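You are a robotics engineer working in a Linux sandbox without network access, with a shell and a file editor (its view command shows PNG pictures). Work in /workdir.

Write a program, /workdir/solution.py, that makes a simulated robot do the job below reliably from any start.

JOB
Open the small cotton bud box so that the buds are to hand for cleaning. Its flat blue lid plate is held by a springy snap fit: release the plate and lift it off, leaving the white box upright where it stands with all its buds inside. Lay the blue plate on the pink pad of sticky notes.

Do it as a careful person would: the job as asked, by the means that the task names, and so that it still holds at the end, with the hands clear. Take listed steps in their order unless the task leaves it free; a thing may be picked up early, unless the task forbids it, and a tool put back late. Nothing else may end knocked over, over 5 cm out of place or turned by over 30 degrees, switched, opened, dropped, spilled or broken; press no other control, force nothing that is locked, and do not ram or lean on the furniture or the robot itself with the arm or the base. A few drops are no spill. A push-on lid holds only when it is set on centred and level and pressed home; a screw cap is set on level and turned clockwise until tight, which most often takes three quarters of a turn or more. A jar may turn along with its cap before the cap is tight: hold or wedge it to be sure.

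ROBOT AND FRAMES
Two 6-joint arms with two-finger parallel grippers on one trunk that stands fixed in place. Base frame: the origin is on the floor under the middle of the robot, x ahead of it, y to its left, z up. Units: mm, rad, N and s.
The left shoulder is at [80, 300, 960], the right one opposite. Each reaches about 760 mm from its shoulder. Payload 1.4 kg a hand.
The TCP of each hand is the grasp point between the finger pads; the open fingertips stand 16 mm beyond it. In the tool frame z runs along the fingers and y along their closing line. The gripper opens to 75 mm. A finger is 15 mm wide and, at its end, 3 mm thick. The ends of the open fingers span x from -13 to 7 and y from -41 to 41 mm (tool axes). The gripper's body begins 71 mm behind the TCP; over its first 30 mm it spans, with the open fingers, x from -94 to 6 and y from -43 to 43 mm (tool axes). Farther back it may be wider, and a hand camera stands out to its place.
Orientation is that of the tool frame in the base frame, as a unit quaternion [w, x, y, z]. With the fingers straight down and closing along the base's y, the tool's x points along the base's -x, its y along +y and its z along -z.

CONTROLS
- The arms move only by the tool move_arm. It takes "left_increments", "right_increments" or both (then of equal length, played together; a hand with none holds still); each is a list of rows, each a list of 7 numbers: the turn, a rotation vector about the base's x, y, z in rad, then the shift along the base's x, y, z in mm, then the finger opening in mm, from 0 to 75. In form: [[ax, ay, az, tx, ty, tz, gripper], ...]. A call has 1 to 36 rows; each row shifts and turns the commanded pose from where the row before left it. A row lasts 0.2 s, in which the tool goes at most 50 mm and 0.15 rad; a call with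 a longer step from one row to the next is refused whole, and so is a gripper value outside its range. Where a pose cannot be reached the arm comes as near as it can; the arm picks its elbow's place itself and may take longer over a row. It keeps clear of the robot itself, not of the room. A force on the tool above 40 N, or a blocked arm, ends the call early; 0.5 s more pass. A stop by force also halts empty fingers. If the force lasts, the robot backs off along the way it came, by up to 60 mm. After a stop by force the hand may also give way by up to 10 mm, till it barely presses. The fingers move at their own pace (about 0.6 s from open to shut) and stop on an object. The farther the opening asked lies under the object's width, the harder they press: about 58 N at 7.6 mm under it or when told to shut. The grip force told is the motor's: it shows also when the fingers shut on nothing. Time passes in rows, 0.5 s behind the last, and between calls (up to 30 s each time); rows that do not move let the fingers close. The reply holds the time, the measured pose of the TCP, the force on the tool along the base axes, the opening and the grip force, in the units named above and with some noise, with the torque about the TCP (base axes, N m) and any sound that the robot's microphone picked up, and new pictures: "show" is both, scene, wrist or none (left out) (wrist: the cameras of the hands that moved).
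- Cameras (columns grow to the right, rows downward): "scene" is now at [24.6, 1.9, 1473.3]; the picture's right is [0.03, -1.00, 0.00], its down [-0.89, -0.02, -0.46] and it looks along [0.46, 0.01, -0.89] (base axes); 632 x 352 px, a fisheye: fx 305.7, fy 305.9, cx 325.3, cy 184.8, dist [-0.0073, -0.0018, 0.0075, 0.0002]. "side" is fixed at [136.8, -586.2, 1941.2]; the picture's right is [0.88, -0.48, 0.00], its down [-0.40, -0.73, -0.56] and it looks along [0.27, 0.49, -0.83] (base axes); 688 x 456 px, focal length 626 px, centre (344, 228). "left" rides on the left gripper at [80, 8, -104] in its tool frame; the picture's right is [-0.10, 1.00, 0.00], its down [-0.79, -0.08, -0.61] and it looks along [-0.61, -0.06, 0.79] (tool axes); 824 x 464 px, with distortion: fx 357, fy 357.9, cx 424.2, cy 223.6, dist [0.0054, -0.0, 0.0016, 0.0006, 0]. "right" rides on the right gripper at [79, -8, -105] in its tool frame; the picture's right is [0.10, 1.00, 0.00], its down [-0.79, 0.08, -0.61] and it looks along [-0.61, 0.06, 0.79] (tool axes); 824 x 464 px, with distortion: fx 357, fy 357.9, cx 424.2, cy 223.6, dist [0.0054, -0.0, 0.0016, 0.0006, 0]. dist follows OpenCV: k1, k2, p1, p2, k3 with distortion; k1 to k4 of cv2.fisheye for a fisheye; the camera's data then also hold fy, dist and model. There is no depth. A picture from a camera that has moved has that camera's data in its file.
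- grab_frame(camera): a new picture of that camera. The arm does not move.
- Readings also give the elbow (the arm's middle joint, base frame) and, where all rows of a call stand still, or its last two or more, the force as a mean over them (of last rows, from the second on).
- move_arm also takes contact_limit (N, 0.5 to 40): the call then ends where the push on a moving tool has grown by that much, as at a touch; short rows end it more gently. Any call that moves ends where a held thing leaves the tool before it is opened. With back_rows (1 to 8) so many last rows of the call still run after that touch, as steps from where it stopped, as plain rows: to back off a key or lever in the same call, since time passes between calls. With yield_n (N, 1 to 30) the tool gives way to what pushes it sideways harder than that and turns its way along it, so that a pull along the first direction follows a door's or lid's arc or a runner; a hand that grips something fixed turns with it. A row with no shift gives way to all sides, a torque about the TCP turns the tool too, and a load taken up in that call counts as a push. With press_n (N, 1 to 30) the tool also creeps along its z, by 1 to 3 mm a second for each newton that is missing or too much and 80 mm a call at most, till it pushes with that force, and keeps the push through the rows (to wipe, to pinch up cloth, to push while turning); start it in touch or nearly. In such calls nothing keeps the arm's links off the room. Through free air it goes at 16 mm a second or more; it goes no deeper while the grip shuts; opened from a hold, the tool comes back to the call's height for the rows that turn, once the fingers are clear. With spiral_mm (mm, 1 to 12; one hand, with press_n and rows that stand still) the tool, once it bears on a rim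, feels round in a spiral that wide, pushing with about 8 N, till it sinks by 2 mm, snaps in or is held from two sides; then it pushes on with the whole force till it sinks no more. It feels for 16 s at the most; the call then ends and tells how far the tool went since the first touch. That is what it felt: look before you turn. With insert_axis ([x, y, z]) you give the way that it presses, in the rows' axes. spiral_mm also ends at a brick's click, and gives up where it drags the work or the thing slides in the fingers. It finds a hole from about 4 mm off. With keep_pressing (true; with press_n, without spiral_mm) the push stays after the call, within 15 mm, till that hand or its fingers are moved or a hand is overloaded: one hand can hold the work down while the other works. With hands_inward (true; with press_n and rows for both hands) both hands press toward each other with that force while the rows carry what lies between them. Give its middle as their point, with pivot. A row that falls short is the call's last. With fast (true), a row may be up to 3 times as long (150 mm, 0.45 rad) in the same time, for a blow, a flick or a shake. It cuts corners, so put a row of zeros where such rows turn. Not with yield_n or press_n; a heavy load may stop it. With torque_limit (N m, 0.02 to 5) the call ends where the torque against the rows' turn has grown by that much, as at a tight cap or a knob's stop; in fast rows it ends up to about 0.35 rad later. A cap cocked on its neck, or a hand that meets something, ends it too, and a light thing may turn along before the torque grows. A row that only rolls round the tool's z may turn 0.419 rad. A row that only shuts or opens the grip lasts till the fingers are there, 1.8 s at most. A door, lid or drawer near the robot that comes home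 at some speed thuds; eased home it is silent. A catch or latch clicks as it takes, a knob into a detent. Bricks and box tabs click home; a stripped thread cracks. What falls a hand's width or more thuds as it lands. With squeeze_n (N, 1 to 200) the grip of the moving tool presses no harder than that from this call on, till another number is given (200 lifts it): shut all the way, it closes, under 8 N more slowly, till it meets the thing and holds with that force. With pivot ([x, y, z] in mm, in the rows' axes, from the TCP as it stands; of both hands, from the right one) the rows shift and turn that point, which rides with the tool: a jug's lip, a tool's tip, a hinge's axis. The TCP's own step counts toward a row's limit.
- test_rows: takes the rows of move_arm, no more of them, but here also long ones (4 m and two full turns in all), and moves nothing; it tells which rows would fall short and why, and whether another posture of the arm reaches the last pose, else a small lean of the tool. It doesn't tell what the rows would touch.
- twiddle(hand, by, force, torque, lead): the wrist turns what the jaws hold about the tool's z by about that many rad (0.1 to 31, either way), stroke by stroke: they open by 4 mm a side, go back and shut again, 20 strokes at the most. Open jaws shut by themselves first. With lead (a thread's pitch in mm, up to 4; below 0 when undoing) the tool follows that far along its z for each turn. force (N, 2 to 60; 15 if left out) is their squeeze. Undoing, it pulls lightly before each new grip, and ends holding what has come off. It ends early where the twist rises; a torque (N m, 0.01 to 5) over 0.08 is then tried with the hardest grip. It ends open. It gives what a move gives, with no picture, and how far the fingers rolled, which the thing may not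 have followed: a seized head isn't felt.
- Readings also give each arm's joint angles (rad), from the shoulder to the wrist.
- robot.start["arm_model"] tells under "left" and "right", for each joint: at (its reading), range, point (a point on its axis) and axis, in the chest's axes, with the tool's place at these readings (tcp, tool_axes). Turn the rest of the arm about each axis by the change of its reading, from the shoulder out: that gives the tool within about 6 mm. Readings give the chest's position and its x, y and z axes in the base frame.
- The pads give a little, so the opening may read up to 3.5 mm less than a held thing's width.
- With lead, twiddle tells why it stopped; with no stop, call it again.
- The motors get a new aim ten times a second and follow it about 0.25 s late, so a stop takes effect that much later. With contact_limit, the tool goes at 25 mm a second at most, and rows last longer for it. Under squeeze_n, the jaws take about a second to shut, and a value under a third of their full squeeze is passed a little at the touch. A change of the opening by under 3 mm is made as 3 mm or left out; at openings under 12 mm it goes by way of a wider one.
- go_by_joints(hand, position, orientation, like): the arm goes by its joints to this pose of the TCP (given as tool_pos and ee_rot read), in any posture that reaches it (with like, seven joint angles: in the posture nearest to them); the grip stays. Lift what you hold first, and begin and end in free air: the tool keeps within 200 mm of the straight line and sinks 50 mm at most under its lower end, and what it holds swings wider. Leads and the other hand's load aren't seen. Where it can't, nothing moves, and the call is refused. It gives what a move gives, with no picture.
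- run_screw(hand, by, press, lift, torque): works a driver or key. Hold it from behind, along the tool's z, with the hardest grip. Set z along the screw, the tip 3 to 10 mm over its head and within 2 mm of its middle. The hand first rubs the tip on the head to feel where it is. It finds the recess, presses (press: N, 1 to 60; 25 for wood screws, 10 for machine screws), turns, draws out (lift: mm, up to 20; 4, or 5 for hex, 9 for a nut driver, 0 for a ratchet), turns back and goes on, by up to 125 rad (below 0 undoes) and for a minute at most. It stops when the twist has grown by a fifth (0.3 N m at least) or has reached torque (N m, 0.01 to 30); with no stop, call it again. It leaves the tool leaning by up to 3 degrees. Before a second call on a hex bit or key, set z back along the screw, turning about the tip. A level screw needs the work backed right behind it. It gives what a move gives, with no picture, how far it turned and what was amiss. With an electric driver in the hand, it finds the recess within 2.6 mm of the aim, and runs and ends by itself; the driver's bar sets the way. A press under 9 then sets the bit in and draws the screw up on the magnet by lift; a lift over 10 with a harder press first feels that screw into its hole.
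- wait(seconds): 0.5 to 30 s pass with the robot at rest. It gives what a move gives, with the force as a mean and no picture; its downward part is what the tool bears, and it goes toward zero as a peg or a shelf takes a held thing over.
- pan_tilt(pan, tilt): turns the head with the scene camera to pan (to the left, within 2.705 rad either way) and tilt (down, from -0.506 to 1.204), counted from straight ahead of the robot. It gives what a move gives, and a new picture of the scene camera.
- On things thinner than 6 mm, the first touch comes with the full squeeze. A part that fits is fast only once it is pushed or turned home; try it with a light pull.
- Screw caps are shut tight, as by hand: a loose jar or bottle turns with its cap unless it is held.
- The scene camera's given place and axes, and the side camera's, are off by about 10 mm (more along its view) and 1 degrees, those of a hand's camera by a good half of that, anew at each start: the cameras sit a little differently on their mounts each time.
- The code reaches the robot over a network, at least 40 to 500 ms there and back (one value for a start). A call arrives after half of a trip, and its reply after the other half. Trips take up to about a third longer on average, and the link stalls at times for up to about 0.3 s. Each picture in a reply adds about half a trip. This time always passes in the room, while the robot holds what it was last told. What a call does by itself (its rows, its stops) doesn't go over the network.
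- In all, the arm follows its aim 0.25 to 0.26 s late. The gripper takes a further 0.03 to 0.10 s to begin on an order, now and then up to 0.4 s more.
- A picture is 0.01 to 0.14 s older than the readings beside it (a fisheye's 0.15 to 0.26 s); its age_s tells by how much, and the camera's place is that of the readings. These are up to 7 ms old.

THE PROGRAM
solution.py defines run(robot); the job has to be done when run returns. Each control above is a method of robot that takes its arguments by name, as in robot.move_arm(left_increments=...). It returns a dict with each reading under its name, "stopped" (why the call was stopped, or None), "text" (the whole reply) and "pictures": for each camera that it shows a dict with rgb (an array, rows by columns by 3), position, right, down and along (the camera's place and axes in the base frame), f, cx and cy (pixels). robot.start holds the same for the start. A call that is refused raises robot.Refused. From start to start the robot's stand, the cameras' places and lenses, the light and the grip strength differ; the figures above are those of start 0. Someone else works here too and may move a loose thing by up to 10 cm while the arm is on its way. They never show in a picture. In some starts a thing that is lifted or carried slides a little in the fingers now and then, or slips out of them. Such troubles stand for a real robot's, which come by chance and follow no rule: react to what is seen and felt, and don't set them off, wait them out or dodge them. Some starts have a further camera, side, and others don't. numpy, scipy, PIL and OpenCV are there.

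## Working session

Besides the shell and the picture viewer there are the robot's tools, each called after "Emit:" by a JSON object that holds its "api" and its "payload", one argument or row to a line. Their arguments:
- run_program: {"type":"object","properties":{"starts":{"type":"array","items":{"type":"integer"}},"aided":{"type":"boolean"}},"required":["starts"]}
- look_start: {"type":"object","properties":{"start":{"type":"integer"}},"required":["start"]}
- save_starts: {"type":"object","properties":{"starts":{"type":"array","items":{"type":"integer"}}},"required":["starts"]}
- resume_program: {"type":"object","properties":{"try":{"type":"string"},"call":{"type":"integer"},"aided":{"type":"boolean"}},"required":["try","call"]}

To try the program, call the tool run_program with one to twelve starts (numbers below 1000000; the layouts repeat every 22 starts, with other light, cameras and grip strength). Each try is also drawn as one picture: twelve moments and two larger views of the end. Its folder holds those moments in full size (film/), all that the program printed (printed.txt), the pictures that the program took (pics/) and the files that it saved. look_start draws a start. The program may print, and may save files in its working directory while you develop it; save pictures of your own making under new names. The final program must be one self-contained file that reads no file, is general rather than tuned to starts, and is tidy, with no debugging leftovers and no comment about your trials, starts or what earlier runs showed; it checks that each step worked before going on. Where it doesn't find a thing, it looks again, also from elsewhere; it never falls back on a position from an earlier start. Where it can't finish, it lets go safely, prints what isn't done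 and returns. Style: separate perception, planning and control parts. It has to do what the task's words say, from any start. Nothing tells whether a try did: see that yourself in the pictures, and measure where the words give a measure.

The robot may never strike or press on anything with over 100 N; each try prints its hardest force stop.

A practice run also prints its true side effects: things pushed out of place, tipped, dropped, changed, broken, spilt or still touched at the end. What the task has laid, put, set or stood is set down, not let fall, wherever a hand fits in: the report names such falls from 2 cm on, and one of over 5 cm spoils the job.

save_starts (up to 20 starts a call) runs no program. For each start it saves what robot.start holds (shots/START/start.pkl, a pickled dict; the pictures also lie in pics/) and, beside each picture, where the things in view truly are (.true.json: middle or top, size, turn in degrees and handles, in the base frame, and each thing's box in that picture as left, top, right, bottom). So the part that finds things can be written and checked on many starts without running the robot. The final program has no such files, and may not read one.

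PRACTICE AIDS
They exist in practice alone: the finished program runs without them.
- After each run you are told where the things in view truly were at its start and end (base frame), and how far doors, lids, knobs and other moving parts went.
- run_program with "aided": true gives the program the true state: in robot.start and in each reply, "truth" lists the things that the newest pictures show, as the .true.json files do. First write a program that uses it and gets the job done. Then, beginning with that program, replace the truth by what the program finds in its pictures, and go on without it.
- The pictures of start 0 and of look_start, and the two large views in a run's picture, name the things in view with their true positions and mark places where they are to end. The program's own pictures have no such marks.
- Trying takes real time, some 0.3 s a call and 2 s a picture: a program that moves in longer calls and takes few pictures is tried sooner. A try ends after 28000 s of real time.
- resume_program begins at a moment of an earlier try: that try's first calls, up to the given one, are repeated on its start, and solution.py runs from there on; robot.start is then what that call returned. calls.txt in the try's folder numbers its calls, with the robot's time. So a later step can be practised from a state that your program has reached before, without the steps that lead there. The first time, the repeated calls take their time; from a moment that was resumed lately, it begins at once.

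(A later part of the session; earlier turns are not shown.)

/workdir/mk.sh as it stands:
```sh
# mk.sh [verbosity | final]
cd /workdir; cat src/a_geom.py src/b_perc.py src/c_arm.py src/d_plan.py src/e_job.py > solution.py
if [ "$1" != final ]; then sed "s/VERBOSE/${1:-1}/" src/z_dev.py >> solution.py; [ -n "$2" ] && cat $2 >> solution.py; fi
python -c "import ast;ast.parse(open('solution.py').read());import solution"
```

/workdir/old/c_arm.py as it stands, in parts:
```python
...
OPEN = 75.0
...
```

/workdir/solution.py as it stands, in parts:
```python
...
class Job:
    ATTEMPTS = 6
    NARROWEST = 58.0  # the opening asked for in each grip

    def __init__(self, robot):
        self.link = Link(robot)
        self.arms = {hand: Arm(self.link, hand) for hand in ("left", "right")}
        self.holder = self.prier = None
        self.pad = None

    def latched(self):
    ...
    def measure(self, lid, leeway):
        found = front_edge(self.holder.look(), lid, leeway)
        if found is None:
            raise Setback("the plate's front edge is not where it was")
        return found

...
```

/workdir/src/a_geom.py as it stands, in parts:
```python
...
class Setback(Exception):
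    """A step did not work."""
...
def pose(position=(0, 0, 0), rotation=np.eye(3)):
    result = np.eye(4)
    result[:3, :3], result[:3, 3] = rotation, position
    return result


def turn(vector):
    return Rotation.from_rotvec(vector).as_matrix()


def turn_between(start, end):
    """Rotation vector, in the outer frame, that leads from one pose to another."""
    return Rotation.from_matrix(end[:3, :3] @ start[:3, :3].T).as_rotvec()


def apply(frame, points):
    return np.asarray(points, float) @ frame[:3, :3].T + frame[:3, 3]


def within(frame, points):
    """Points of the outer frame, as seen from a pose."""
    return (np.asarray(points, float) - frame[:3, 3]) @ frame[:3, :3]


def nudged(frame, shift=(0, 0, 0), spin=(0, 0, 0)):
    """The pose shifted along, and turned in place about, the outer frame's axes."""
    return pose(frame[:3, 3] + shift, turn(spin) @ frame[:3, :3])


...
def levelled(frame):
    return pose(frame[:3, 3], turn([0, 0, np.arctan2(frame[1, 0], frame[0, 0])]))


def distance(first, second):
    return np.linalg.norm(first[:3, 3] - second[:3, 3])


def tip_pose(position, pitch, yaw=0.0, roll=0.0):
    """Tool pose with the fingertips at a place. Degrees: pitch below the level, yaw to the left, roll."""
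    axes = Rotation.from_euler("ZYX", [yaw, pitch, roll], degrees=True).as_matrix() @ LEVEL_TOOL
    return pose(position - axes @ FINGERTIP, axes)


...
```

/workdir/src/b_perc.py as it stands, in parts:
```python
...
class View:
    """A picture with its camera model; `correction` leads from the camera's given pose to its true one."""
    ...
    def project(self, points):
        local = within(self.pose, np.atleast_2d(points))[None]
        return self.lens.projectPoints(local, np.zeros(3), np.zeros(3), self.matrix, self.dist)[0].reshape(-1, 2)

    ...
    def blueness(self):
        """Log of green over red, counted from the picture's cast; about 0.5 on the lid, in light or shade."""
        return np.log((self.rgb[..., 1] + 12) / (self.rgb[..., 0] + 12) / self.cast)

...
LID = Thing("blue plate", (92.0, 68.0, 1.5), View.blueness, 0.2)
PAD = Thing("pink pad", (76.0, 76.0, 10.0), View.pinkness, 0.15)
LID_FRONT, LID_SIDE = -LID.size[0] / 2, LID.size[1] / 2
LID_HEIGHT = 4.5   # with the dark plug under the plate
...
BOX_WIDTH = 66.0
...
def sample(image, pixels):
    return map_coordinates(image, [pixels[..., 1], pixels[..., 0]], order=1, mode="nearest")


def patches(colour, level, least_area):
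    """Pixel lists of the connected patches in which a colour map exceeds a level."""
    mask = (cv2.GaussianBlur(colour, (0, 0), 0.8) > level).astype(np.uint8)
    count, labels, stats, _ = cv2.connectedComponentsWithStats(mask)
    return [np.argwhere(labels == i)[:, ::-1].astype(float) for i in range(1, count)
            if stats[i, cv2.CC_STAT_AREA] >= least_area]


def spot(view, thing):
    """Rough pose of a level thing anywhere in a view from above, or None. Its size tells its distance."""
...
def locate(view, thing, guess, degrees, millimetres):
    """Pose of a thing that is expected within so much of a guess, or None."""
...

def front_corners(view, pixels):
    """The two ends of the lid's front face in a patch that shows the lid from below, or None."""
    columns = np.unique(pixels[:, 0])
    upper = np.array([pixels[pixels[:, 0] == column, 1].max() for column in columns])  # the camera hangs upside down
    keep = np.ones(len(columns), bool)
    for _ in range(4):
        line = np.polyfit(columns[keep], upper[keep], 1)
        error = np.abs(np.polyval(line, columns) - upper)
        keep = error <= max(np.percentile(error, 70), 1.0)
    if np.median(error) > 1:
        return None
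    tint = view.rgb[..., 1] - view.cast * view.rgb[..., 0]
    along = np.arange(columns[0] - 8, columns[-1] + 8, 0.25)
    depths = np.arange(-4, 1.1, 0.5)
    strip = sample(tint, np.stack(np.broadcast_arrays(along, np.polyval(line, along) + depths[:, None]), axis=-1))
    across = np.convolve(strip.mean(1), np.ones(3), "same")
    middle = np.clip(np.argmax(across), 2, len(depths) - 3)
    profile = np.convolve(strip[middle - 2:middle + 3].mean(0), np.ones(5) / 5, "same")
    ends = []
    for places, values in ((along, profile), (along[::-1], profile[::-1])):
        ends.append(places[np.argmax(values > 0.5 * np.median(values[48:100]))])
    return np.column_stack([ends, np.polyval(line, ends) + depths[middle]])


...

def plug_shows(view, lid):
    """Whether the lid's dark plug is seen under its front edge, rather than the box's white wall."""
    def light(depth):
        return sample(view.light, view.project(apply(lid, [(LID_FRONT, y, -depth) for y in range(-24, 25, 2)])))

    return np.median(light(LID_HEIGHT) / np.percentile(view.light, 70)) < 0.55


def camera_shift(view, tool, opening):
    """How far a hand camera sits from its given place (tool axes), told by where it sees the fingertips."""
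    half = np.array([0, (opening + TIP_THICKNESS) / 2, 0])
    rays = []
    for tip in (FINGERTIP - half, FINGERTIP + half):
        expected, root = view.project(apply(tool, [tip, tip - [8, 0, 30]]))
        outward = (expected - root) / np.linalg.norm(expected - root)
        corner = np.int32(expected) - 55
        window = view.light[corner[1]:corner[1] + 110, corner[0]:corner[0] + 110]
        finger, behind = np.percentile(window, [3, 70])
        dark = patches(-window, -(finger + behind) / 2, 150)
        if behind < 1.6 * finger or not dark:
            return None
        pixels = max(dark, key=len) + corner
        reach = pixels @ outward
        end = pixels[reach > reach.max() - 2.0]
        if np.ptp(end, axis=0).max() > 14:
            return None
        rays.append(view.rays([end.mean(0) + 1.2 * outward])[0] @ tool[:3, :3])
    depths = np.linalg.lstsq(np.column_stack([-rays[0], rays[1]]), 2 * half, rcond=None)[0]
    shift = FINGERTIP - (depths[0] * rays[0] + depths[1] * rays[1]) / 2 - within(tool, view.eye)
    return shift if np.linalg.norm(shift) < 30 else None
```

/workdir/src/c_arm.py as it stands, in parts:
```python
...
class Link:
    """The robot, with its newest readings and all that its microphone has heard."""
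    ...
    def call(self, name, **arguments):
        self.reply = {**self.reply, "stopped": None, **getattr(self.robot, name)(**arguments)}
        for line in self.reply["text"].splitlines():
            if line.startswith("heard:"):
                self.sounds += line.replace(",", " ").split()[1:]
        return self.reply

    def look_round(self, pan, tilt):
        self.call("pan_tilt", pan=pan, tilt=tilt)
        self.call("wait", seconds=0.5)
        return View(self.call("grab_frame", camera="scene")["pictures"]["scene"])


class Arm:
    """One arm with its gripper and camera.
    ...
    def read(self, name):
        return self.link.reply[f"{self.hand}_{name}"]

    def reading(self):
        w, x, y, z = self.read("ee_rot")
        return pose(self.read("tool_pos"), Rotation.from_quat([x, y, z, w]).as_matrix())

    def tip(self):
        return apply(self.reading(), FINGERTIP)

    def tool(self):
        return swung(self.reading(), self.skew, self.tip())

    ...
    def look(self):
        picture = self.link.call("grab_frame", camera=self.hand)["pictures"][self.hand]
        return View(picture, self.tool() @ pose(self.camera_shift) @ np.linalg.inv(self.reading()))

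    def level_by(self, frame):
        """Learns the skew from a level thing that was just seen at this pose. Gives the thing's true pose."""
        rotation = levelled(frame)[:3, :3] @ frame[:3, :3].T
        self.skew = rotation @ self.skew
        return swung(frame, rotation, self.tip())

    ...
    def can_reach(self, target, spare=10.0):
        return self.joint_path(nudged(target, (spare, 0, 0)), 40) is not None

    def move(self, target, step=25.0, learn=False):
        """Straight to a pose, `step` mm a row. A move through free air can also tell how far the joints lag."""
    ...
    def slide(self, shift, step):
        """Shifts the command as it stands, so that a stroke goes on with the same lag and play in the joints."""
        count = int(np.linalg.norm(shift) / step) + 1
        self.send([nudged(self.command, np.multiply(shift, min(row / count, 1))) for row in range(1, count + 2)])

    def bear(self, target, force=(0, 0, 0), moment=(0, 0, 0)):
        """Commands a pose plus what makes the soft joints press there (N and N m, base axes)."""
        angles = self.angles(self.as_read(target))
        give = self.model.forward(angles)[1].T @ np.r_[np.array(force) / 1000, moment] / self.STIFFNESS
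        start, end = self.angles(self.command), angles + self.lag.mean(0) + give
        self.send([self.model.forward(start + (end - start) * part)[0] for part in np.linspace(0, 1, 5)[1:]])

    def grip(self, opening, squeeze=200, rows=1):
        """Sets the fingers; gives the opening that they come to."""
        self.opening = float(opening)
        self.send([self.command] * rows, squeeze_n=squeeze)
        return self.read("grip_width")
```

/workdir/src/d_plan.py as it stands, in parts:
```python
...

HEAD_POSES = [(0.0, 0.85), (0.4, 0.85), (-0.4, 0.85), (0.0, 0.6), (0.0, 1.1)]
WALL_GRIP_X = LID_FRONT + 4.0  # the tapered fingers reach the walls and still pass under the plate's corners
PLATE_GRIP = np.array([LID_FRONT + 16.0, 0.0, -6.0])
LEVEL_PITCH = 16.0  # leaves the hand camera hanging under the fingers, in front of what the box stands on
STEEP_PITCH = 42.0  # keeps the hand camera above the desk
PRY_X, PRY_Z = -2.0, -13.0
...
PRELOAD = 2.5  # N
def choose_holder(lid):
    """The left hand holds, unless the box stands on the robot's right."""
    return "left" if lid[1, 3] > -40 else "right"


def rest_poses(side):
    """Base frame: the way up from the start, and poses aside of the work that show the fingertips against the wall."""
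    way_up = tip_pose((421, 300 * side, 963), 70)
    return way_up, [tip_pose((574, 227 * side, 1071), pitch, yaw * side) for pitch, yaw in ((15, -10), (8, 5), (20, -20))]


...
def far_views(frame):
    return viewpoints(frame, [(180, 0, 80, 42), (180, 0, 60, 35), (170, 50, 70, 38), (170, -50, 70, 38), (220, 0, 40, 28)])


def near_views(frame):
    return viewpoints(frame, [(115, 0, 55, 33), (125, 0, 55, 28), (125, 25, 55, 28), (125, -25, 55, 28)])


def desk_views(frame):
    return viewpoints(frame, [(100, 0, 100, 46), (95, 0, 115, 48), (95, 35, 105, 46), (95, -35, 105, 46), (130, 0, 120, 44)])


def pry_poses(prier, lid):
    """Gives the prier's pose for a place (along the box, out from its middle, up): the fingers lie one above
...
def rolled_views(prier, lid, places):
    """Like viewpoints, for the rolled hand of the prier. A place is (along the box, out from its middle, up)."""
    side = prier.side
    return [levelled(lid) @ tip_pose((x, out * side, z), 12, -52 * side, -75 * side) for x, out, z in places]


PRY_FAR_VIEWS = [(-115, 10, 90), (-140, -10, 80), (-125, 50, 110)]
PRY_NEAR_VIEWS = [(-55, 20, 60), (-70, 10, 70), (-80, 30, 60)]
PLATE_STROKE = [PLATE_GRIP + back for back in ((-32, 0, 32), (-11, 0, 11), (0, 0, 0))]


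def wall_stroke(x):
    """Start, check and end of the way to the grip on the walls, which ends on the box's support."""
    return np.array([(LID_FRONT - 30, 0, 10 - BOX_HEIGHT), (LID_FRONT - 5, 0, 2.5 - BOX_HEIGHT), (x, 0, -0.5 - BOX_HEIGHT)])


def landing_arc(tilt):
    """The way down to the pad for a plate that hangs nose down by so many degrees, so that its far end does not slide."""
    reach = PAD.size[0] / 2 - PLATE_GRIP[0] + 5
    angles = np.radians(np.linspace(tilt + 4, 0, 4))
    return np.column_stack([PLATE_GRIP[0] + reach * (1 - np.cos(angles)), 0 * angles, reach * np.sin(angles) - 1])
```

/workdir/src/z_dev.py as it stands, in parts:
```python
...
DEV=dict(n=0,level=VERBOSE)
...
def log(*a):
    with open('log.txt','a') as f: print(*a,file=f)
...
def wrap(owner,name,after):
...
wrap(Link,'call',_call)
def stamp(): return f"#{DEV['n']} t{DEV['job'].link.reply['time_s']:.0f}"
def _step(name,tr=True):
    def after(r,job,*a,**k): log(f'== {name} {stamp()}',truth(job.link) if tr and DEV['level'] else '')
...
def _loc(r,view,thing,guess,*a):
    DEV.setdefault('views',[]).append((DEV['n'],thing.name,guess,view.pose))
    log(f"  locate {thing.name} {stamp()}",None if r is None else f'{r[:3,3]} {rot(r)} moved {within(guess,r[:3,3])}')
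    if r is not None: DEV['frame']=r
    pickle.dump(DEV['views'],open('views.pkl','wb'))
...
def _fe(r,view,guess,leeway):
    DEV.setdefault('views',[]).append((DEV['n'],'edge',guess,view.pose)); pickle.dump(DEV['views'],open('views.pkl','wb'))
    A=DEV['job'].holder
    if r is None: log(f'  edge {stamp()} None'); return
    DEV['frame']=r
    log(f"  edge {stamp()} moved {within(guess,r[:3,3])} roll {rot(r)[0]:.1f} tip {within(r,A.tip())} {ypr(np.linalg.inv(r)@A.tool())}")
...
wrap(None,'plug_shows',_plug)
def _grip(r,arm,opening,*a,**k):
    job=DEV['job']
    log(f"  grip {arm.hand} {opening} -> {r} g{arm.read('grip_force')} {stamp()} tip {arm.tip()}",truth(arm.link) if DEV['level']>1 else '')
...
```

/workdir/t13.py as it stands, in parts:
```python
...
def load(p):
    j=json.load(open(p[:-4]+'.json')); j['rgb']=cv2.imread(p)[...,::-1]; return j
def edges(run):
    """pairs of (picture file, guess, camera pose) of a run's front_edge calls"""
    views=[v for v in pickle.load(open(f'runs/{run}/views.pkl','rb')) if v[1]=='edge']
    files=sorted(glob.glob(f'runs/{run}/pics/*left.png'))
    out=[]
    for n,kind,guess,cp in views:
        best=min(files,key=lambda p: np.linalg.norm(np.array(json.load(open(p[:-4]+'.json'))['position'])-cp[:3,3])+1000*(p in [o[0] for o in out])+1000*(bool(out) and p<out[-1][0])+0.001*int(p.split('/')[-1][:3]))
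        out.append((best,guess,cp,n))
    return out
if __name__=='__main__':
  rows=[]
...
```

View /workdir/m0.png

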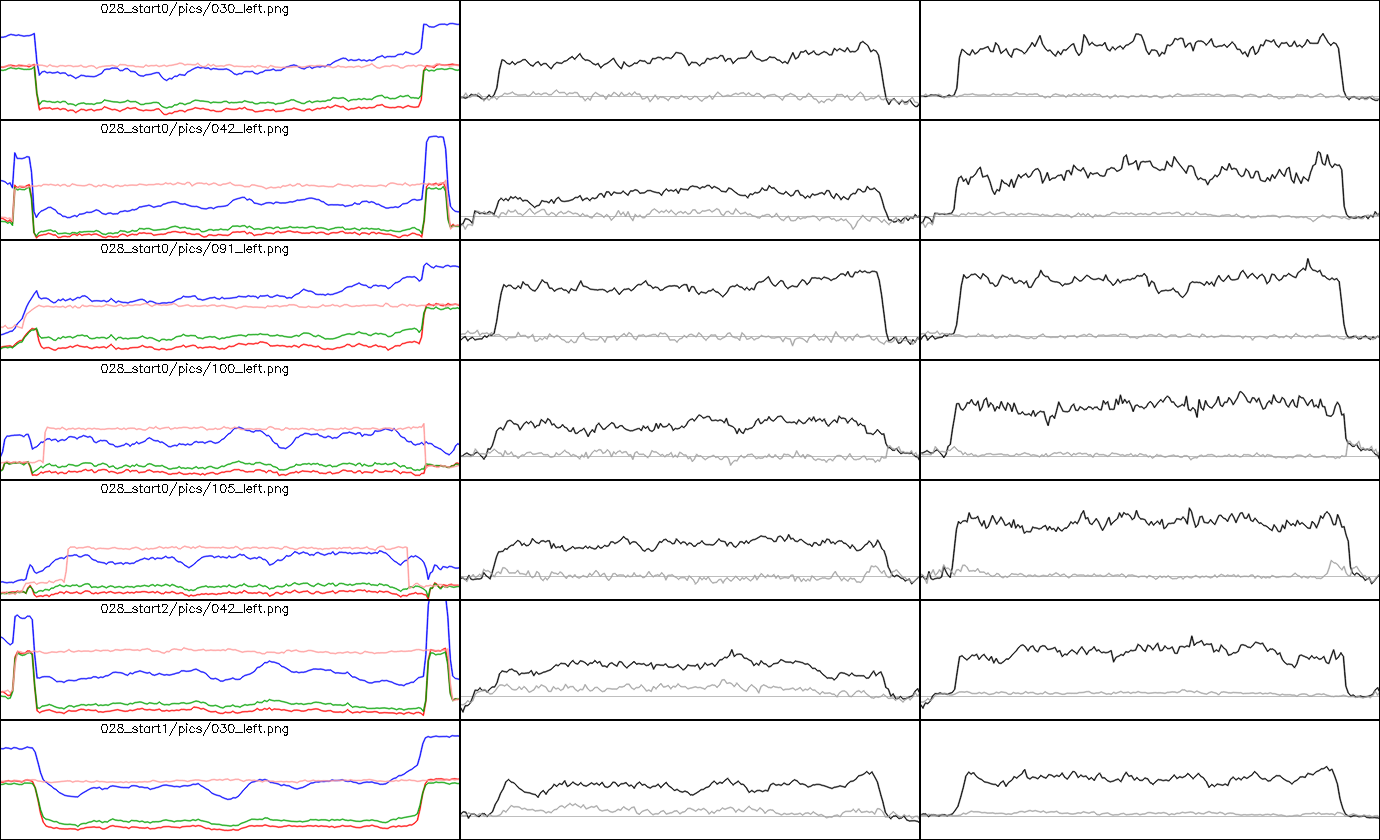

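```bash
cd /workdir; python - <<'EOF'
s=open('src/b_perc.py').read()
a=s.index('def front_corners'); b=s.index('def plug_shows')
new='''def strip_length(blue, red):
    """How many samples of a profile, taken outward, lie on the lid. A bright ground shows its end best in red."""
    end = np.argmax(np.cumsum(blue - 0.35 * np.median(blue[:len(blue) // 2])))
    near = red[max(end - 10, 0):end + 15]
    if near[-1] > 2 * near[0]:
        end += np.argmax(near > (near[0] + near[-1]) / 2) - 10.5
    return end


def front_corners(view, pixels):
    """The two ends of the lid's top front edge in a patch that shows the lid from below, or None."""
    columns = np.unique(pixels[:, 0])
    upper = np.array([pixels[pixels[:, 0] == column, 1].max() for column in columns])  # the camera hangs upside down
    keep = np.ones(len(columns), bool)
    for _ in range(4):
        line = np.polyfit(columns[keep], upper[keep], 1)
        error = np.abs(np.polyval(line, columns) - upper)
        keep = error <= max(np.percentile(error, 70), 1.0)
    if np.median(error) > 1:
        return None

    def profile(image, places, offsets):
        return sample(image, np.stack(np.broadcast_arrays(places, np.polyval(line, places) + offsets[:, None]), axis=-1))

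    red, blue = view.rgb[..., 0], view.blueness()
    offsets = np.arange(-3, 3.01, 0.25)
    rise = np.median(profile(red, columns, offsets + 0.75) - profile(red, columns, offsets - 0.75), axis=1)
    line[1] += np.average(offsets, weights=np.clip(rise - 0.6 * rise.max(), 0, None) + 1e-9)
    middle, face, ends = columns.mean(), np.arange(-2.5, -0.9, 0.5), []
    for step in (-0.25, 0.25):
        places = middle + step * np.arange(3 * len(columns))
        ends.append(middle + step * strip_length(profile(blue, places, face).mean(0), profile(red, places, face).mean(0)))
    return np.column_stack([ends, np.polyval(line, ends)])


def front_edge(view, guess, leeway):
    """The lid's pose, with its place and roll measured from its front edge; None if it is not near the guess."""
    ends = np.array([[LID_FRONT, side * LID_SIDE, 0] for side in (-1, 1)])
    span = np.ptp(view.project(apply(guess, ends))[:, 0])
    ahead = guess[:3, 0]
    streaked = cv2.blur(view.blueness(), (7, 1))
    for pixels in sorted(patches(streaked, 0.75 * LID.level, span), key=len, reverse=True):
        corners = front_corners(view, pixels) if 0.7 * span < np.ptp(pixels[:, 0]) < 1.5 * span else None
        if corners is None:
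            continue
        rays = view.rays(corners)
        rays /= (rays @ ahead)[:, None]
        across = rays[1] - rays[0]
        middle = view.eye + rays.mean(0) * LID.size[1] / (np.linalg.norm(across) + 1e-9)
        if np.linalg.norm(middle - apply(guess, ends.mean(0))) < leeway:
            across *= np.sign(across @ guess[:3, 1]) / np.linalg.norm(across)
            axes = np.column_stack([ahead, across, np.cross(ahead, across)])
            return pose(middle - axes @ ends.mean(0), axes)
    return None


'''
open('src/b_perc.py','w').write(s[:a]+new+s[b:])
EOF
cat > t15.py <<'EOF'
from t13 import *
for run in sys.argv[1:]:
  ref=None
  for p,guess,cp,n in edges(run):
    v=View(load(p)); v.pose=cp; v.eye=cp[:3,3]
    f=front_edge(v,guess,30)
    if ref is None: ref=guess
    print(p[5:],n,None if f is None else f'moved {within(guess,f[:3,3])} abs {within(ref,f[:3,3])} roll {np.degrees(turn_between(np.eye(4),f))[0]:.1f} eye {within(f,v.eye)}')
EOF
python t15.py 028_start0 028_start1 028_start2
```

```text
028_start0/pics/030_left.png 27 moved [-5.7  0.1  4. ] abs [-5.7  0.1  4. ] roll -0.2 eye [-203.6    8.3  -48.9]
028_start0/pics/049_left.png 30 moved [-3.3  0.9 -3. ] abs [-7.3  1.1  1.6] roll -0.8 eye [-183.2    8.3  -67.2]
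028_start0/pics/051_left.png 32 moved [-0.6  2.6 -0.9] abs [-3.9  2.5  4.2] roll -1.1 eye [-177.     7.9  -70.5]
028_start0/pics/100_left.png 37 moved [-11.3   0.4 -18.6] abs [-15.1   0.3 -13.2] roll -0.2 eye [-165.3    8.4  -53.5]
028_start0/pics/105_left.png 40 moved [-22.4   0.4 -17.4] abs [-16.    2.6  -6.5] roll -0.9 eye [-164.5    8.9  -52.5]
028_start0/pics/106_left.png 43 moved [-22.9  -0.1 -16.7] abs [-25.1   1.  -10.5] roll -1.0 eye [-163.8    8.9  -52. ]
028_start0/pics/119_left.png 45 moved [-15.6  -1.8 -19.4] abs [-18.9   0.1 -13.7] roll -1.3 eye [-163.7    9.2  -52.3]
028_start0/pics/133_left.png 80 None
028_start0/pics/094_left.png 83 moved [-1.7 -0.3 -1.2] abs [-2.4  4.2  5.4] roll -0.3 eye [-179.2    7.1  -24.9]
028_start0/pics/098_left.png 86 moved [-0.8 -0.  -0.5] abs [-2.2  4.4  5.2] roll -0.3 eye [-180.8    8.   -26. ]
028_start0/pics/116_left.png 88 moved [-3.3 -0.2 -0.6] abs [-4.7  4.4  4.8] roll -0.7 eye [-168.9    8.9  -37.6]
028_start0/pics/091_left.png 93 None
028_start1/pics/030_left.png 27 moved [-3.4 -7.8 -1.6] abs [-3.4 -7.8 -1.6] roll -0.9 eye [-206.2   24.2  -51.4]
028_start2/pics/030_left.png 27 moved [-9.5  2.9  4.9] abs [-9.5  2.9  4.9] roll -0.2 eye [-196.6   11.7  -56.6]
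028_start2/pics/034_left.png 30 moved [-1.7 -0.3  0.1] abs [-9.6  2.6  5.6] roll -0.4 eye [-183.7   13.4  -79.2]
028_start2/pics/036_left.png 32 moved [-1.1 -0.4 -0.6] abs [-9.6  2.4  5.6] roll -0.3 eye [-173.8   13.7  -78.7]
028_start2/pics/042_left.png 37 moved [-1.4 -0.3 -0.9] abs [-9.4  2.   5.7] roll -0.2 eye [-173.3   14.6  -79.3]
```

```bash
cd /workdir; python - <<'EOF'
s=open('t13.py').read()
a=s.index('def edges'); b=s.index("if __name__")
s=s[:a]+'''def edges(run):
    views=[v for v in pickle.load(open(f'runs/{run}/views.pkl','rb')) if v[1]=='edge']
    files=sorted(glob.glob(f'runs/{run}/pics/*left.png'))
    if run=='028_start0': return [(f'runs/{run}/pics/{k:03d}_left.png',v[2],v[3],v[0]) for k,v in zip((30,34,36,42,45,49,51,91,94,98,100,106),views)]
    return [(files[v[4]] if len(v)>4 else files[4+i],v[2],v[3],v[0]) for i,v in enumerate(views)]
'''+s[b:]
open('t13.py','w').write(s)
s=open('src/z_dev.py').read()
s=s.replace("append((DEV['n'],thing.name,guess,view.pose))","append((DEV['n'],thing.name,guess,view.pose,DEV['looks'][DEV['hand']],DEV['hand']))")
s=s.replace("append((DEV['n'],'edge',guess,view.pose))","append((DEV['n'],'edge',guess,view.pose,DEV['looks'][DEV['hand']],DEV['hand']))")
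s=s.replace("def stamp():","""def _look(r,arm):
    DEV['hand']=arm.hand; DEV.setdefault('looks',dict(left=0,right=0))[arm.hand]+=1
wrap(Arm,'look',_look)
def stamp():""")
open('src/z_dev.py','w').write(s)
EOF
python t15.py 028_start0
```

```text
028_start0/pics/030_left.png 27 moved [-5.7  0.1  4. ] abs [-5.7  0.1  4. ] roll -0.2 eye [-203.6    8.3  -48.9]
028_start0/pics/034_left.png 30 moved [-1.9 -0.6 -0.7] abs [-6.  -0.4  4. ] roll -0.6 eye [-184.6    9.7  -69.5]
028_start0/pics/036_left.png 32 moved [-2.5  0.4 -0.7] abs [-5.7  0.3  4.4] roll -0.6 eye [-175.1    9.4  -70.7]
028_start0/pics/042_left.png 37 moved [-1.7  0.2 -0.8] abs [-5.5  0.3  4.6] roll -0.6 eye [-174.9    9.   -71.2]
028_start0/pics/045_left.png 40 moved [-12.   -1.   -6.3] abs [-5.6  1.4  4.6] roll -0.8 eye [-174.8   10.2  -63.6]
028_start0/pics/049_left.png 43 moved [-3.4  0.7 -1.6] abs [-5.7  2.1  4.6] roll -1.3 eye [-183.3    8.5  -67.1]
028_start0/pics/051_left.png 45 moved [-2.3 -0.2 -1.2] abs [-5.6  2.2  4.4] roll -1.7 eye [-177.     8.   -70.4]
028_start0/pics/091_left.png 80 moved [0.7 2.4 0.1] abs [-1.6  4.6  6.2] roll -0.3 eye [-206.6    6.4   -6. ]
028_start0/pics/094_left.png 83 moved [-1.7 -0.3 -1.2] abs [-2.4  4.2  5.4] roll -0.3 eye [-179.2    7.1  -24.9]
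028_start0/pics/098_left.png 86 moved [-0.8 -0.  -0.5] abs [-2.2  4.4  5.2] roll -0.3 eye [-180.8    8.   -26. ]
028_start0/pics/100_left.png 88 moved [-1.3 -0.2  0. ] abs [-2.6  4.4  5.5] roll -0.3 eye [-171.     8.7  -38.3]
028_start0/pics/106_left.png 93 moved [-1.  -0.7  1.2] abs [-3.1  3.3 19.7] roll -0.6 eye [-169.     9.   -38.2]
```

```bash
cd /workdir; cp -r src old/src_028; python - <<'EOF'
s=open('src/c_arm.py').read()
s=s.replace('''        self.reply = {**self.reply, "stopped": None, **getattr(self.robot, name)(**arguments)}
''','''        try:
            self.reply = {**self.reply, "stopped": None, **getattr(self.robot, name)(**arguments)}
        except self.robot.Refused as refusal:
            raise Setback(f"{name} was refused ({refusal})") from None
''')
open('src/c_arm.py','w').write(s)

s=open('src/b_perc.py').read()
s=s.replace('''def camera_shift(''','''def pad_shows(view, pad):
    """Whether the pad's front face is seen at this pose."""
    length, width, height = PAD.size
    points = [(-length / 2, y, -0.7 * height) for y in np.linspace(-0.4 * width, 0.4 * width, 20)]
    return np.mean(sample(view.blueness(), view.project(apply(pad, points))) < -0.15) > 0.75


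def camera_shift(''')
open('src/b_perc.py','w').write(s)

s=open('src/d_plan.py').read()
s=s.replace("WALL_GRIP_X = LID_FRONT + 4.0","WALL_GRIP_X = LID_FRONT + 3.5")
s=s.replace("[(100, 0, 100, 46), (95, 0, 115, 48),","[(75, 0, 80, 46), (95, 0, 110, 48),")
s=s.replace('''def wall_stroke''','''DESK_STROKE = [(PLATE_GRIP[0] - back, 0, up) for back, up in ((25, 45), (10, 15), (0, -LID_HEIGHT - 2))]


def wall_stroke''').replace("(0, 0, 0))]\n\n\nDESK","(0, 0, 0))]\nDESK")
s=s.replace('''def rest_poses''','''def desk_grips(lid):
    """Ways to take up a plate that lies about, best first: the hand, the plate's pose from the end taken, the pitch."""
    ends = [lid, lid @ pose(rotation=turn([0, 0, np.pi]))]
    ways = [(hand, end, side * np.arctan2(end[1, 0], end[0, 0]) - side * end[1, 3] / 400)
            for hand, side in (("left", 1), ("right", -1)) for end in ends]
    return [(hand, end, pitch) for hand, end, outward in sorted(ways, key=lambda way: abs(way[2] + 0.7))
            for pitch in (50, STEEP_PITCH) if -2.2 < outward < 0.7]


def rest_poses''')
open('src/d_plan.py','w').write(s)
EOF
cat > src/e_job.py <<'EOF'
# --------------------------------------------------------------------- job

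class Job:
    NARROWEST = 58.0  # the opening asked for in each grip

    def __init__(self, robot):
        self.link = Link(robot)
        self.arms = {hand: Arm(self.link, hand) for hand in ("left", "right")}
        self.holder, self.prier = self.arms["left"], self.arms["right"]
        self.ready = False
        self.pad = None         # its pose as last seen
        self.box_top = None     # height of the plate on the box
        self.grip_pitch = None  # the hand's pitch against the plate, while it is carried

    def latched(self):
        """The snap fit pops as it lets go, and snaps as it takes again."""
        heard = [sound for sound in self.link.sounds if sound in ("pop", "snap")]
        return heard[-1:] != ["pop"]

    def plate_in_fingers(self):
        return LID.size[1] - 4 < self.holder.read("grip_width") < LID.size[1] + 3

    def carrying(self):
        return self.grip_pitch is not None and self.plate_in_fingers()

    def give_holding_to(self, hand):
        self.holder, self.prier = self.arms[hand], self.arms["right" if hand == "left" else "left"]

    # Looking

    def survey(self, thing):
        """A thing's rough pose, from the first turn of the head that shows it."""
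        for pan, tilt in HEAD_POSES:
            found = spot(self.link.look_round(pan, tilt), thing)
            if found is not None:
                return found
        raise Setback(f"the head's camera does not find the {thing.name}")

    def inspect(self, arm, thing, guess, views, degrees, millimetres):
        """A level thing's pose as this hand sees it, from the first of the views that shows it."""
        for target in views:
            if arm.can_reach(target, 0):
                arm.move(target, learn=True)
                found = locate(arm.look(), thing, guess, degrees, millimetres)
                if found is not None:
                    return arm.level_by(found)
        raise Setback(f"the {arm.hand} hand's camera does not find the {thing.name}")

    def measure_from_below(self, lid, leeway):
        found = front_edge(self.holder.look(), lid, leeway)
        if found is None:
            raise Setback("the plate's front edge is not where it was")
        return found

    def measure_from_above(self, lid, leeway):
        found = locate(self.holder.look(), LID, lid, (1, 1, 2), leeway / 2)
        if found is None or distance(found, lid) > leeway:
            raise Setback("the plate is not where it was")
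        return found

    def find_pad(self):
        """Looks for the pad where it was last seen, and failing that all round."""
        holder = self.holder
        try:
            pad = self.inspect(holder, PAD, self.pad, desk_views(self.pad), (5, 5, 10), 45)
        except Setback:
            if not self.carrying():
                raise
            self.withdraw(holder)
            pad = self.survey(PAD)
            pad = self.inspect(holder, PAD, pad, desk_views(pad), (5, 5, 10), 45)
        self.pad = self.inspect(holder, PAD, pad, desk_views(pad), (2, 2, 3), 10)

    # Getting ready, getting near and getting clear

    def raise_arms(self):
        for arm in self.arms.values():
            way_up, rests = rest_poses(arm.side)
            arm.move(way_up, learn=True)
            for rest in rests:
                arm.move(rest, learn=True)
                shift = camera_shift(arm.look(), arm.tool(), arm.read("grip_width"))
                if shift is not None:
                    arm.camera_shift = shift
                    break
        self.ready = True

    def approach(self, lid, pitch, stroke, measure):
        """Brings the holder's open fingers round the lid's near end. Gives the lid's pose as last seen.

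        The first part of the stroke is repeated, with a better aim each time, until the camera shows it to be
        true; only then does it go on to its end. Coming always the same way, the joints' play does no harm.
        """
        holder, aim, (start, check, end) = self.holder, np.zeros(3), np.array(stroke, float)
        for _ in range(5):
            holder.move(lid @ tip_pose(start + aim, pitch), 10)
            holder.move(lid @ tip_pose(check + aim, pitch), 4)
            aim = aim + check - within(lid, holder.tip())
            seen = measure(lid, 12)
            rolled = np.linalg.norm(turn_between(lid, seen)) > np.radians(2.5)
            lid, off = seen, within(seen, holder.tip()) - check
            if abs(off[1]) < 1.0 and np.linalg.norm(off) < 2.5 and not rolled:
                break
        if abs(off[1]) > 2.5:
            raise Setback("the fingers cannot be centred on the plate")
        holder.slide(lid[:3, :3] @ (end - check - off * (1, 0, 1)), 2.5)
        return lid

    def withdraw(self, arm):
        """Back along the fingers, up, and aside."""
        rest = rest_poses(arm.side)[1][0]
        if distance(arm.reading(), rest) < 40:
            return
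        if arm.tip()[2] < 990:
            arm.move(nudged(arm.tool(), -40 * arm.tool()[:3, 2] + (0, 0, 8)), 8)
            arm.move(nudged(arm.tool(), (-20, 0, max(990 - arm.tip()[2], 0) / 2)), 15)
        arm.move(rest)

    def get_clear(self):
        """Takes the hands off everything but a plate that is safely held."""
        self.withdraw(self.prier)
        if not self.carrying():
            self.grip_pitch = None
            self.holder.grip(OPEN)
            self.withdraw(self.holder)

    # Releasing the plate

    def sight_with_prier(self, lid):
        """The lid as the prier sees it, and the prier's poses for it. Leaves the prier waiting beside the box."""
        prier = self.prier
        prier.grip(0)
        lid = self.inspect(prier, LID, lid, rolled_views(prier, lid, PRY_FAR_VIEWS), (6, 6, 10), 45)
        if lid[2, 3] - self.pad[2, 3] < LEAST_BOX_LEVEL:
            raise Setback("the box stands too low for the hand camera to pass")
        poser = pry_poses(prier, lid)
        lid = self.inspect(prier, LID, lid, [lid @ poser(*place) for place in PRY_NEAR_VIEWS], (2, 2, 3), 12)
        poser = pry_poses(prier, lid)
        prier.move(lid @ poser(PRY_X, 105, 25), learn=True)
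        return lid, poser

    def sight_with_holder(self, lid, millimetres):
        lid = self.inspect(self.holder, LID, lid, far_views(lid), (6, 6, 6), millimetres)
        return self.inspect(self.holder, LID, lid, near_views(lid), (2, 2, 3), 10)

    def grip_walls(self, lid):
        """Grips the box at its near end by the walls alone. Gives the lid's pose before and after."""
        holder = self.holder
        holder.move(lid @ tip_pose((LID_FRONT - 26, 0, 2), 10), 12, learn=True)
        before = lid = self.measure_from_below(lid, 20)
        x = WALL_GRIP_X
        for _ in range(5):
            lid = self.approach(lid, 9, wall_stroke(x), self.measure_from_below)
            lid = self.measure_from_below(lid, 8)
            x = within(lid, holder.tip())[0]
            width = holder.grip(self.NARROWEST, 12, rows=4)
            if BOX_WIDTH - 1.4 < width < BOX_WIDTH + 0.3 and holder.grip(self.NARROWEST - 3, rows=3) > BOX_WIDTH - 2.2:
                return before, self.measure_from_below(lid, 10)
            x += -2.0 if width > BOX_WIDTH else 1.5
            holder.grip(OPEN)
        raise Setback("the fingers get no hold on the box's walls")

    def brace(self, lid, held, at_wall, preload):
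        """The holder leans the box on its support, most of all on the pried side; the hands press against each other."""
        inward, ahead = -self.prier.side * lid[:3, 1], -self.prier.side * lid[:3, 0]
        self.prier.bear(at_wall, preload / 2 * inward)
        self.holder.bear(nudged(held, spin=np.radians(1) * ahead), (0, 0, -4) - preload * inward, 0.16 * ahead)
        self.prier.bear(at_wall, preload * inward)

    def ease(self, lid):
        inward = -self.prier.side * lid[:3, 1]
        self.prier.bear(self.prier.tool(), PRELOAD / 2 * inward)
        self.holder.bear(self.holder.tool())
        self.prier.bear(self.prier.tool())

    def pry(self, lid, poser):
        """Opens the prier's fingers under the brim until the plate pops and stands propped up."""
        prier, held = self.prier, self.holder.tool()
        prier.move(lid @ poser(PRY_X, 70, 8), 15, learn=True)
        for preload in (PRELOAD, PRELOAD + 1, PRELOAD + 2):
            prier.move(lid @ poser(PRY_X, LID_SIDE + 10, PRY_Z), 5)
            at_wall = lid @ poser(PRY_X, LID_SIDE - 1, PRY_Z)
            prier.move(at_wall, 3)
            self.brace(lid, held, at_wall, preload)
            for opening in (5, 9, 13, 17, 21):
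                prier.grip(opening)
                if not self.latched():
                    prier.grip(opening + 4)
                    prier.grip(opening + 8)
                    self.ease(lid)
                    return
            self.ease(lid)
            prier.move(lid @ poser(PRY_X, LID_SIDE + 18, PRY_Z + 8), 4)
            prier.grip(0)
        raise Setback("the snap fit does not let go")

    def release(self, lid):
        """Frees the plate and lets go of the box. Gives the pose of the plate, which rests on the prier."""
        self.give_holding_to(choose_holder(lid))
        self.holder.grip(OPEN)
        prier_lid, poser = self.sight_with_prier(lid)
        lid = self.sight_with_holder(prier_lid, 25)
        if distance(lid, prier_lid) > 30:
            raise Setback("the box has been moved")
        self.box_top = lid[2, 3]
        before, lid = self.grip_walls(lid)
        if self.latched():
            self.pry(prier_lid @ pose(within(before, lid[:3, 3]) * (1, 1, 0)), poser)
        self.holder.grip(OPEN)
        self.holder.move(nudged(self.holder.tool(), lid[:3, :3] @ (-18, 0, 4)), 4)
        return lid

    # Moving the plate

    def grip_plate(self):
        self.holder.grip(self.NARROWEST, 14, rows=4)
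        if not self.plate_in_fingers():
            raise Setback("the fingers missed the plate")

    def take_from_box(self, lid):
        """Takes the loose plate by its edges and lifts it, making sure that the box stays behind."""
        holder = self.holder
        holder.move(lid @ tip_pose((LID_FRONT - 20, 0, 26), LEVEL_PITCH), 10, learn=True)
        lid = self.approach(self.measure_from_below(lid, 25), LEVEL_PITCH, PLATE_STROKE, self.measure_from_below)
        self.grip_plate()
        if self.latched():
            raise Setback("the plate has snapped in again")
        gripped = holder.tool()
        holder.move(nudged(gripped, (0, 0, 16)), 3)
        view = holder.look()
        held = front_edge(view, holder.tool() @ np.linalg.inv(gripped) @ lid, 15)
        if held is None or not plug_shows(view, held):
            holder.move(gripped, 3)
            self.link.sounds.clear()
            raise Setback("the plate does not come off the box")
        self.grip_pitch = LEVEL_PITCH
        holder.move(levelled(lid) @ tip_pose(PLATE_GRIP + (0, 0, 35), LEVEL_PITCH), 6)
        self.withdraw(self.prier)
        holder.move(levelled(lid) @ tip_pose((-170, 0, 25), LEVEL_PITCH + 8), 15)

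    def take_from_desk(self, lid):
        """Takes up a plate that lies on the desk or on the pad."""
        ways = [way for way in desk_grips(lid) if self.arms[way[0]].can_reach(way[1] @ tip_pose(PLATE_GRIP, way[2]))]
        if not ways:
            raise Setback("the plate lies out of reach")
        hand, lid, pitch = ways[0]
        if hand != self.holder.hand:
            self.withdraw(self.holder)
            self.give_holding_to(hand)
        holder = self.holder
        holder.grip(OPEN)
        lid = self.inspect(holder, LID, lid, desk_views(lid), (5, 5, 10), 45)
        lid = self.inspect(holder, LID, lid, desk_views(lid), (2, 2, 3), 10)
        self.approach(lid, pitch, DESK_STROKE, self.measure_from_above)
        self.grip_plate()
        holder.move(nudged(holder.tool(), (0, 0, 40)), 6)
        self.grip_pitch = pitch

    def take_loose(self, lid):
        if lid[2, 3] > self.box_top - LEAST_BOX_LEVEL:
            self.holder.grip(OPEN)
            self.take_from_box(self.sight_with_holder(lid, 45))
        else:
            self.take_from_desk(lid)

    def lay(self, place):
        """Lowers the plate onto a place; in the light grip it tips level about its far end as that lands."""
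        holder = self.holder
        pitch = max(self.grip_pitch, STEEP_PITCH)
        arc = landing_arc(pitch - self.grip_pitch)
        holder.move(place @ tip_pose(arc[0] + (0, 0, 30), pitch), 12, learn=True)
        holder.move(place @ tip_pose(arc[0] + (0, 0, 10), pitch), 5)
        for point in arc:
            holder.slide(apply(place, point) - holder.tip(), 4)
        self.grip_pitch = None
        holder.grip(OPEN, rows=2)
        holder.move(nudged(holder.tool(), place[:3, :3] @ (-20, 0, 22)), 5)

    def check(self):
        """Makes sure that the plate lies on the middle of the pad."""
        on_pad = self.pad @ pose((0, 0, LID_HEIGHT))
        lid = self.inspect(self.holder, LID, on_pad, desk_views(self.pad), (3, 3, 6), 15)
        if np.abs(within(on_pad, lid[:3, 3])).max() > 16 or not pad_shows(self.holder.look(), self.pad):
            raise Setback("the plate does not lie on the pad")

    def attempt(self):
        """Does what is left of the job."""
        if not self.ready:
            self.raise_arms()
        self.get_clear()
        if not self.carrying():
            lid = self.survey(LID)
            if self.latched():
                self.pad = self.survey(PAD)
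                self.take_from_box(self.release(lid))
            else:
                self.take_loose(lid)
        self.find_pad()
        if not self.carrying():
            raise Setback("the plate slipped out of the fingers")
        self.lay(self.pad)
        self.check()
        self.get_clear()

    def give_up(self):
        """Sets a carried plate down on the desk, where the pad was, and gets clear."""
        if self.carrying():
            self.lay(self.pad @ pose((0, 0, -PAD.size[2])))
        self.get_clear()


def run(robot):
    job = Job(robot)
    for _ in range(ATTEMPTS):
        try:
            job.attempt()
        except Setback as setback:
            print(f"Setback: {setback}.")
        else:
            print("Done: the box is open and its plate lies on the pad.")
            return
    print("Not done: the box is still shut." if job.latched() else "Not done: the plate is off, but not on the pad.")
    try:
        job.give_up()
    except Setback as setback:
        print(f"The hands are not clear: {setback}.")
EOF
python - <<'EOF'
s=open('/workdir/src/d_plan.py').read()
s=s.replace("HEAD_POSES =","ATTEMPTS = 6\nHEAD_POSES =").replace("STEEP_PITCH = 42.0","LEAST_BOX_LEVEL = 65.0  # above the pad\nSTEEP_PITCH = 42.0")
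open('/workdir/src/d_plan.py','w').write(s)
s=open('/workdir/src/z_dev.py').read()
s=s.replace("def _grip(","""def _pad(r,view,pad):
    log('  padfront',r,' '.join('%.2f'%np.median(sample(view.blueness(),view.project(apply(pad,[(-38,y,-d) for y in range(-30,31,3)])))) for d in (-3,0,3,5,7,9,11,14,18)))
wrap(None,'pad_shows',_pad)
def _grip(""")
open('/workdir/src/z_dev.py','w').write(s)
EOF
sed -i 's/^ATTEMPTS = 6/ATTEMPTS = 2/' src/d_plan.py; sh mk.sh 2
```

```text
(no output)
```

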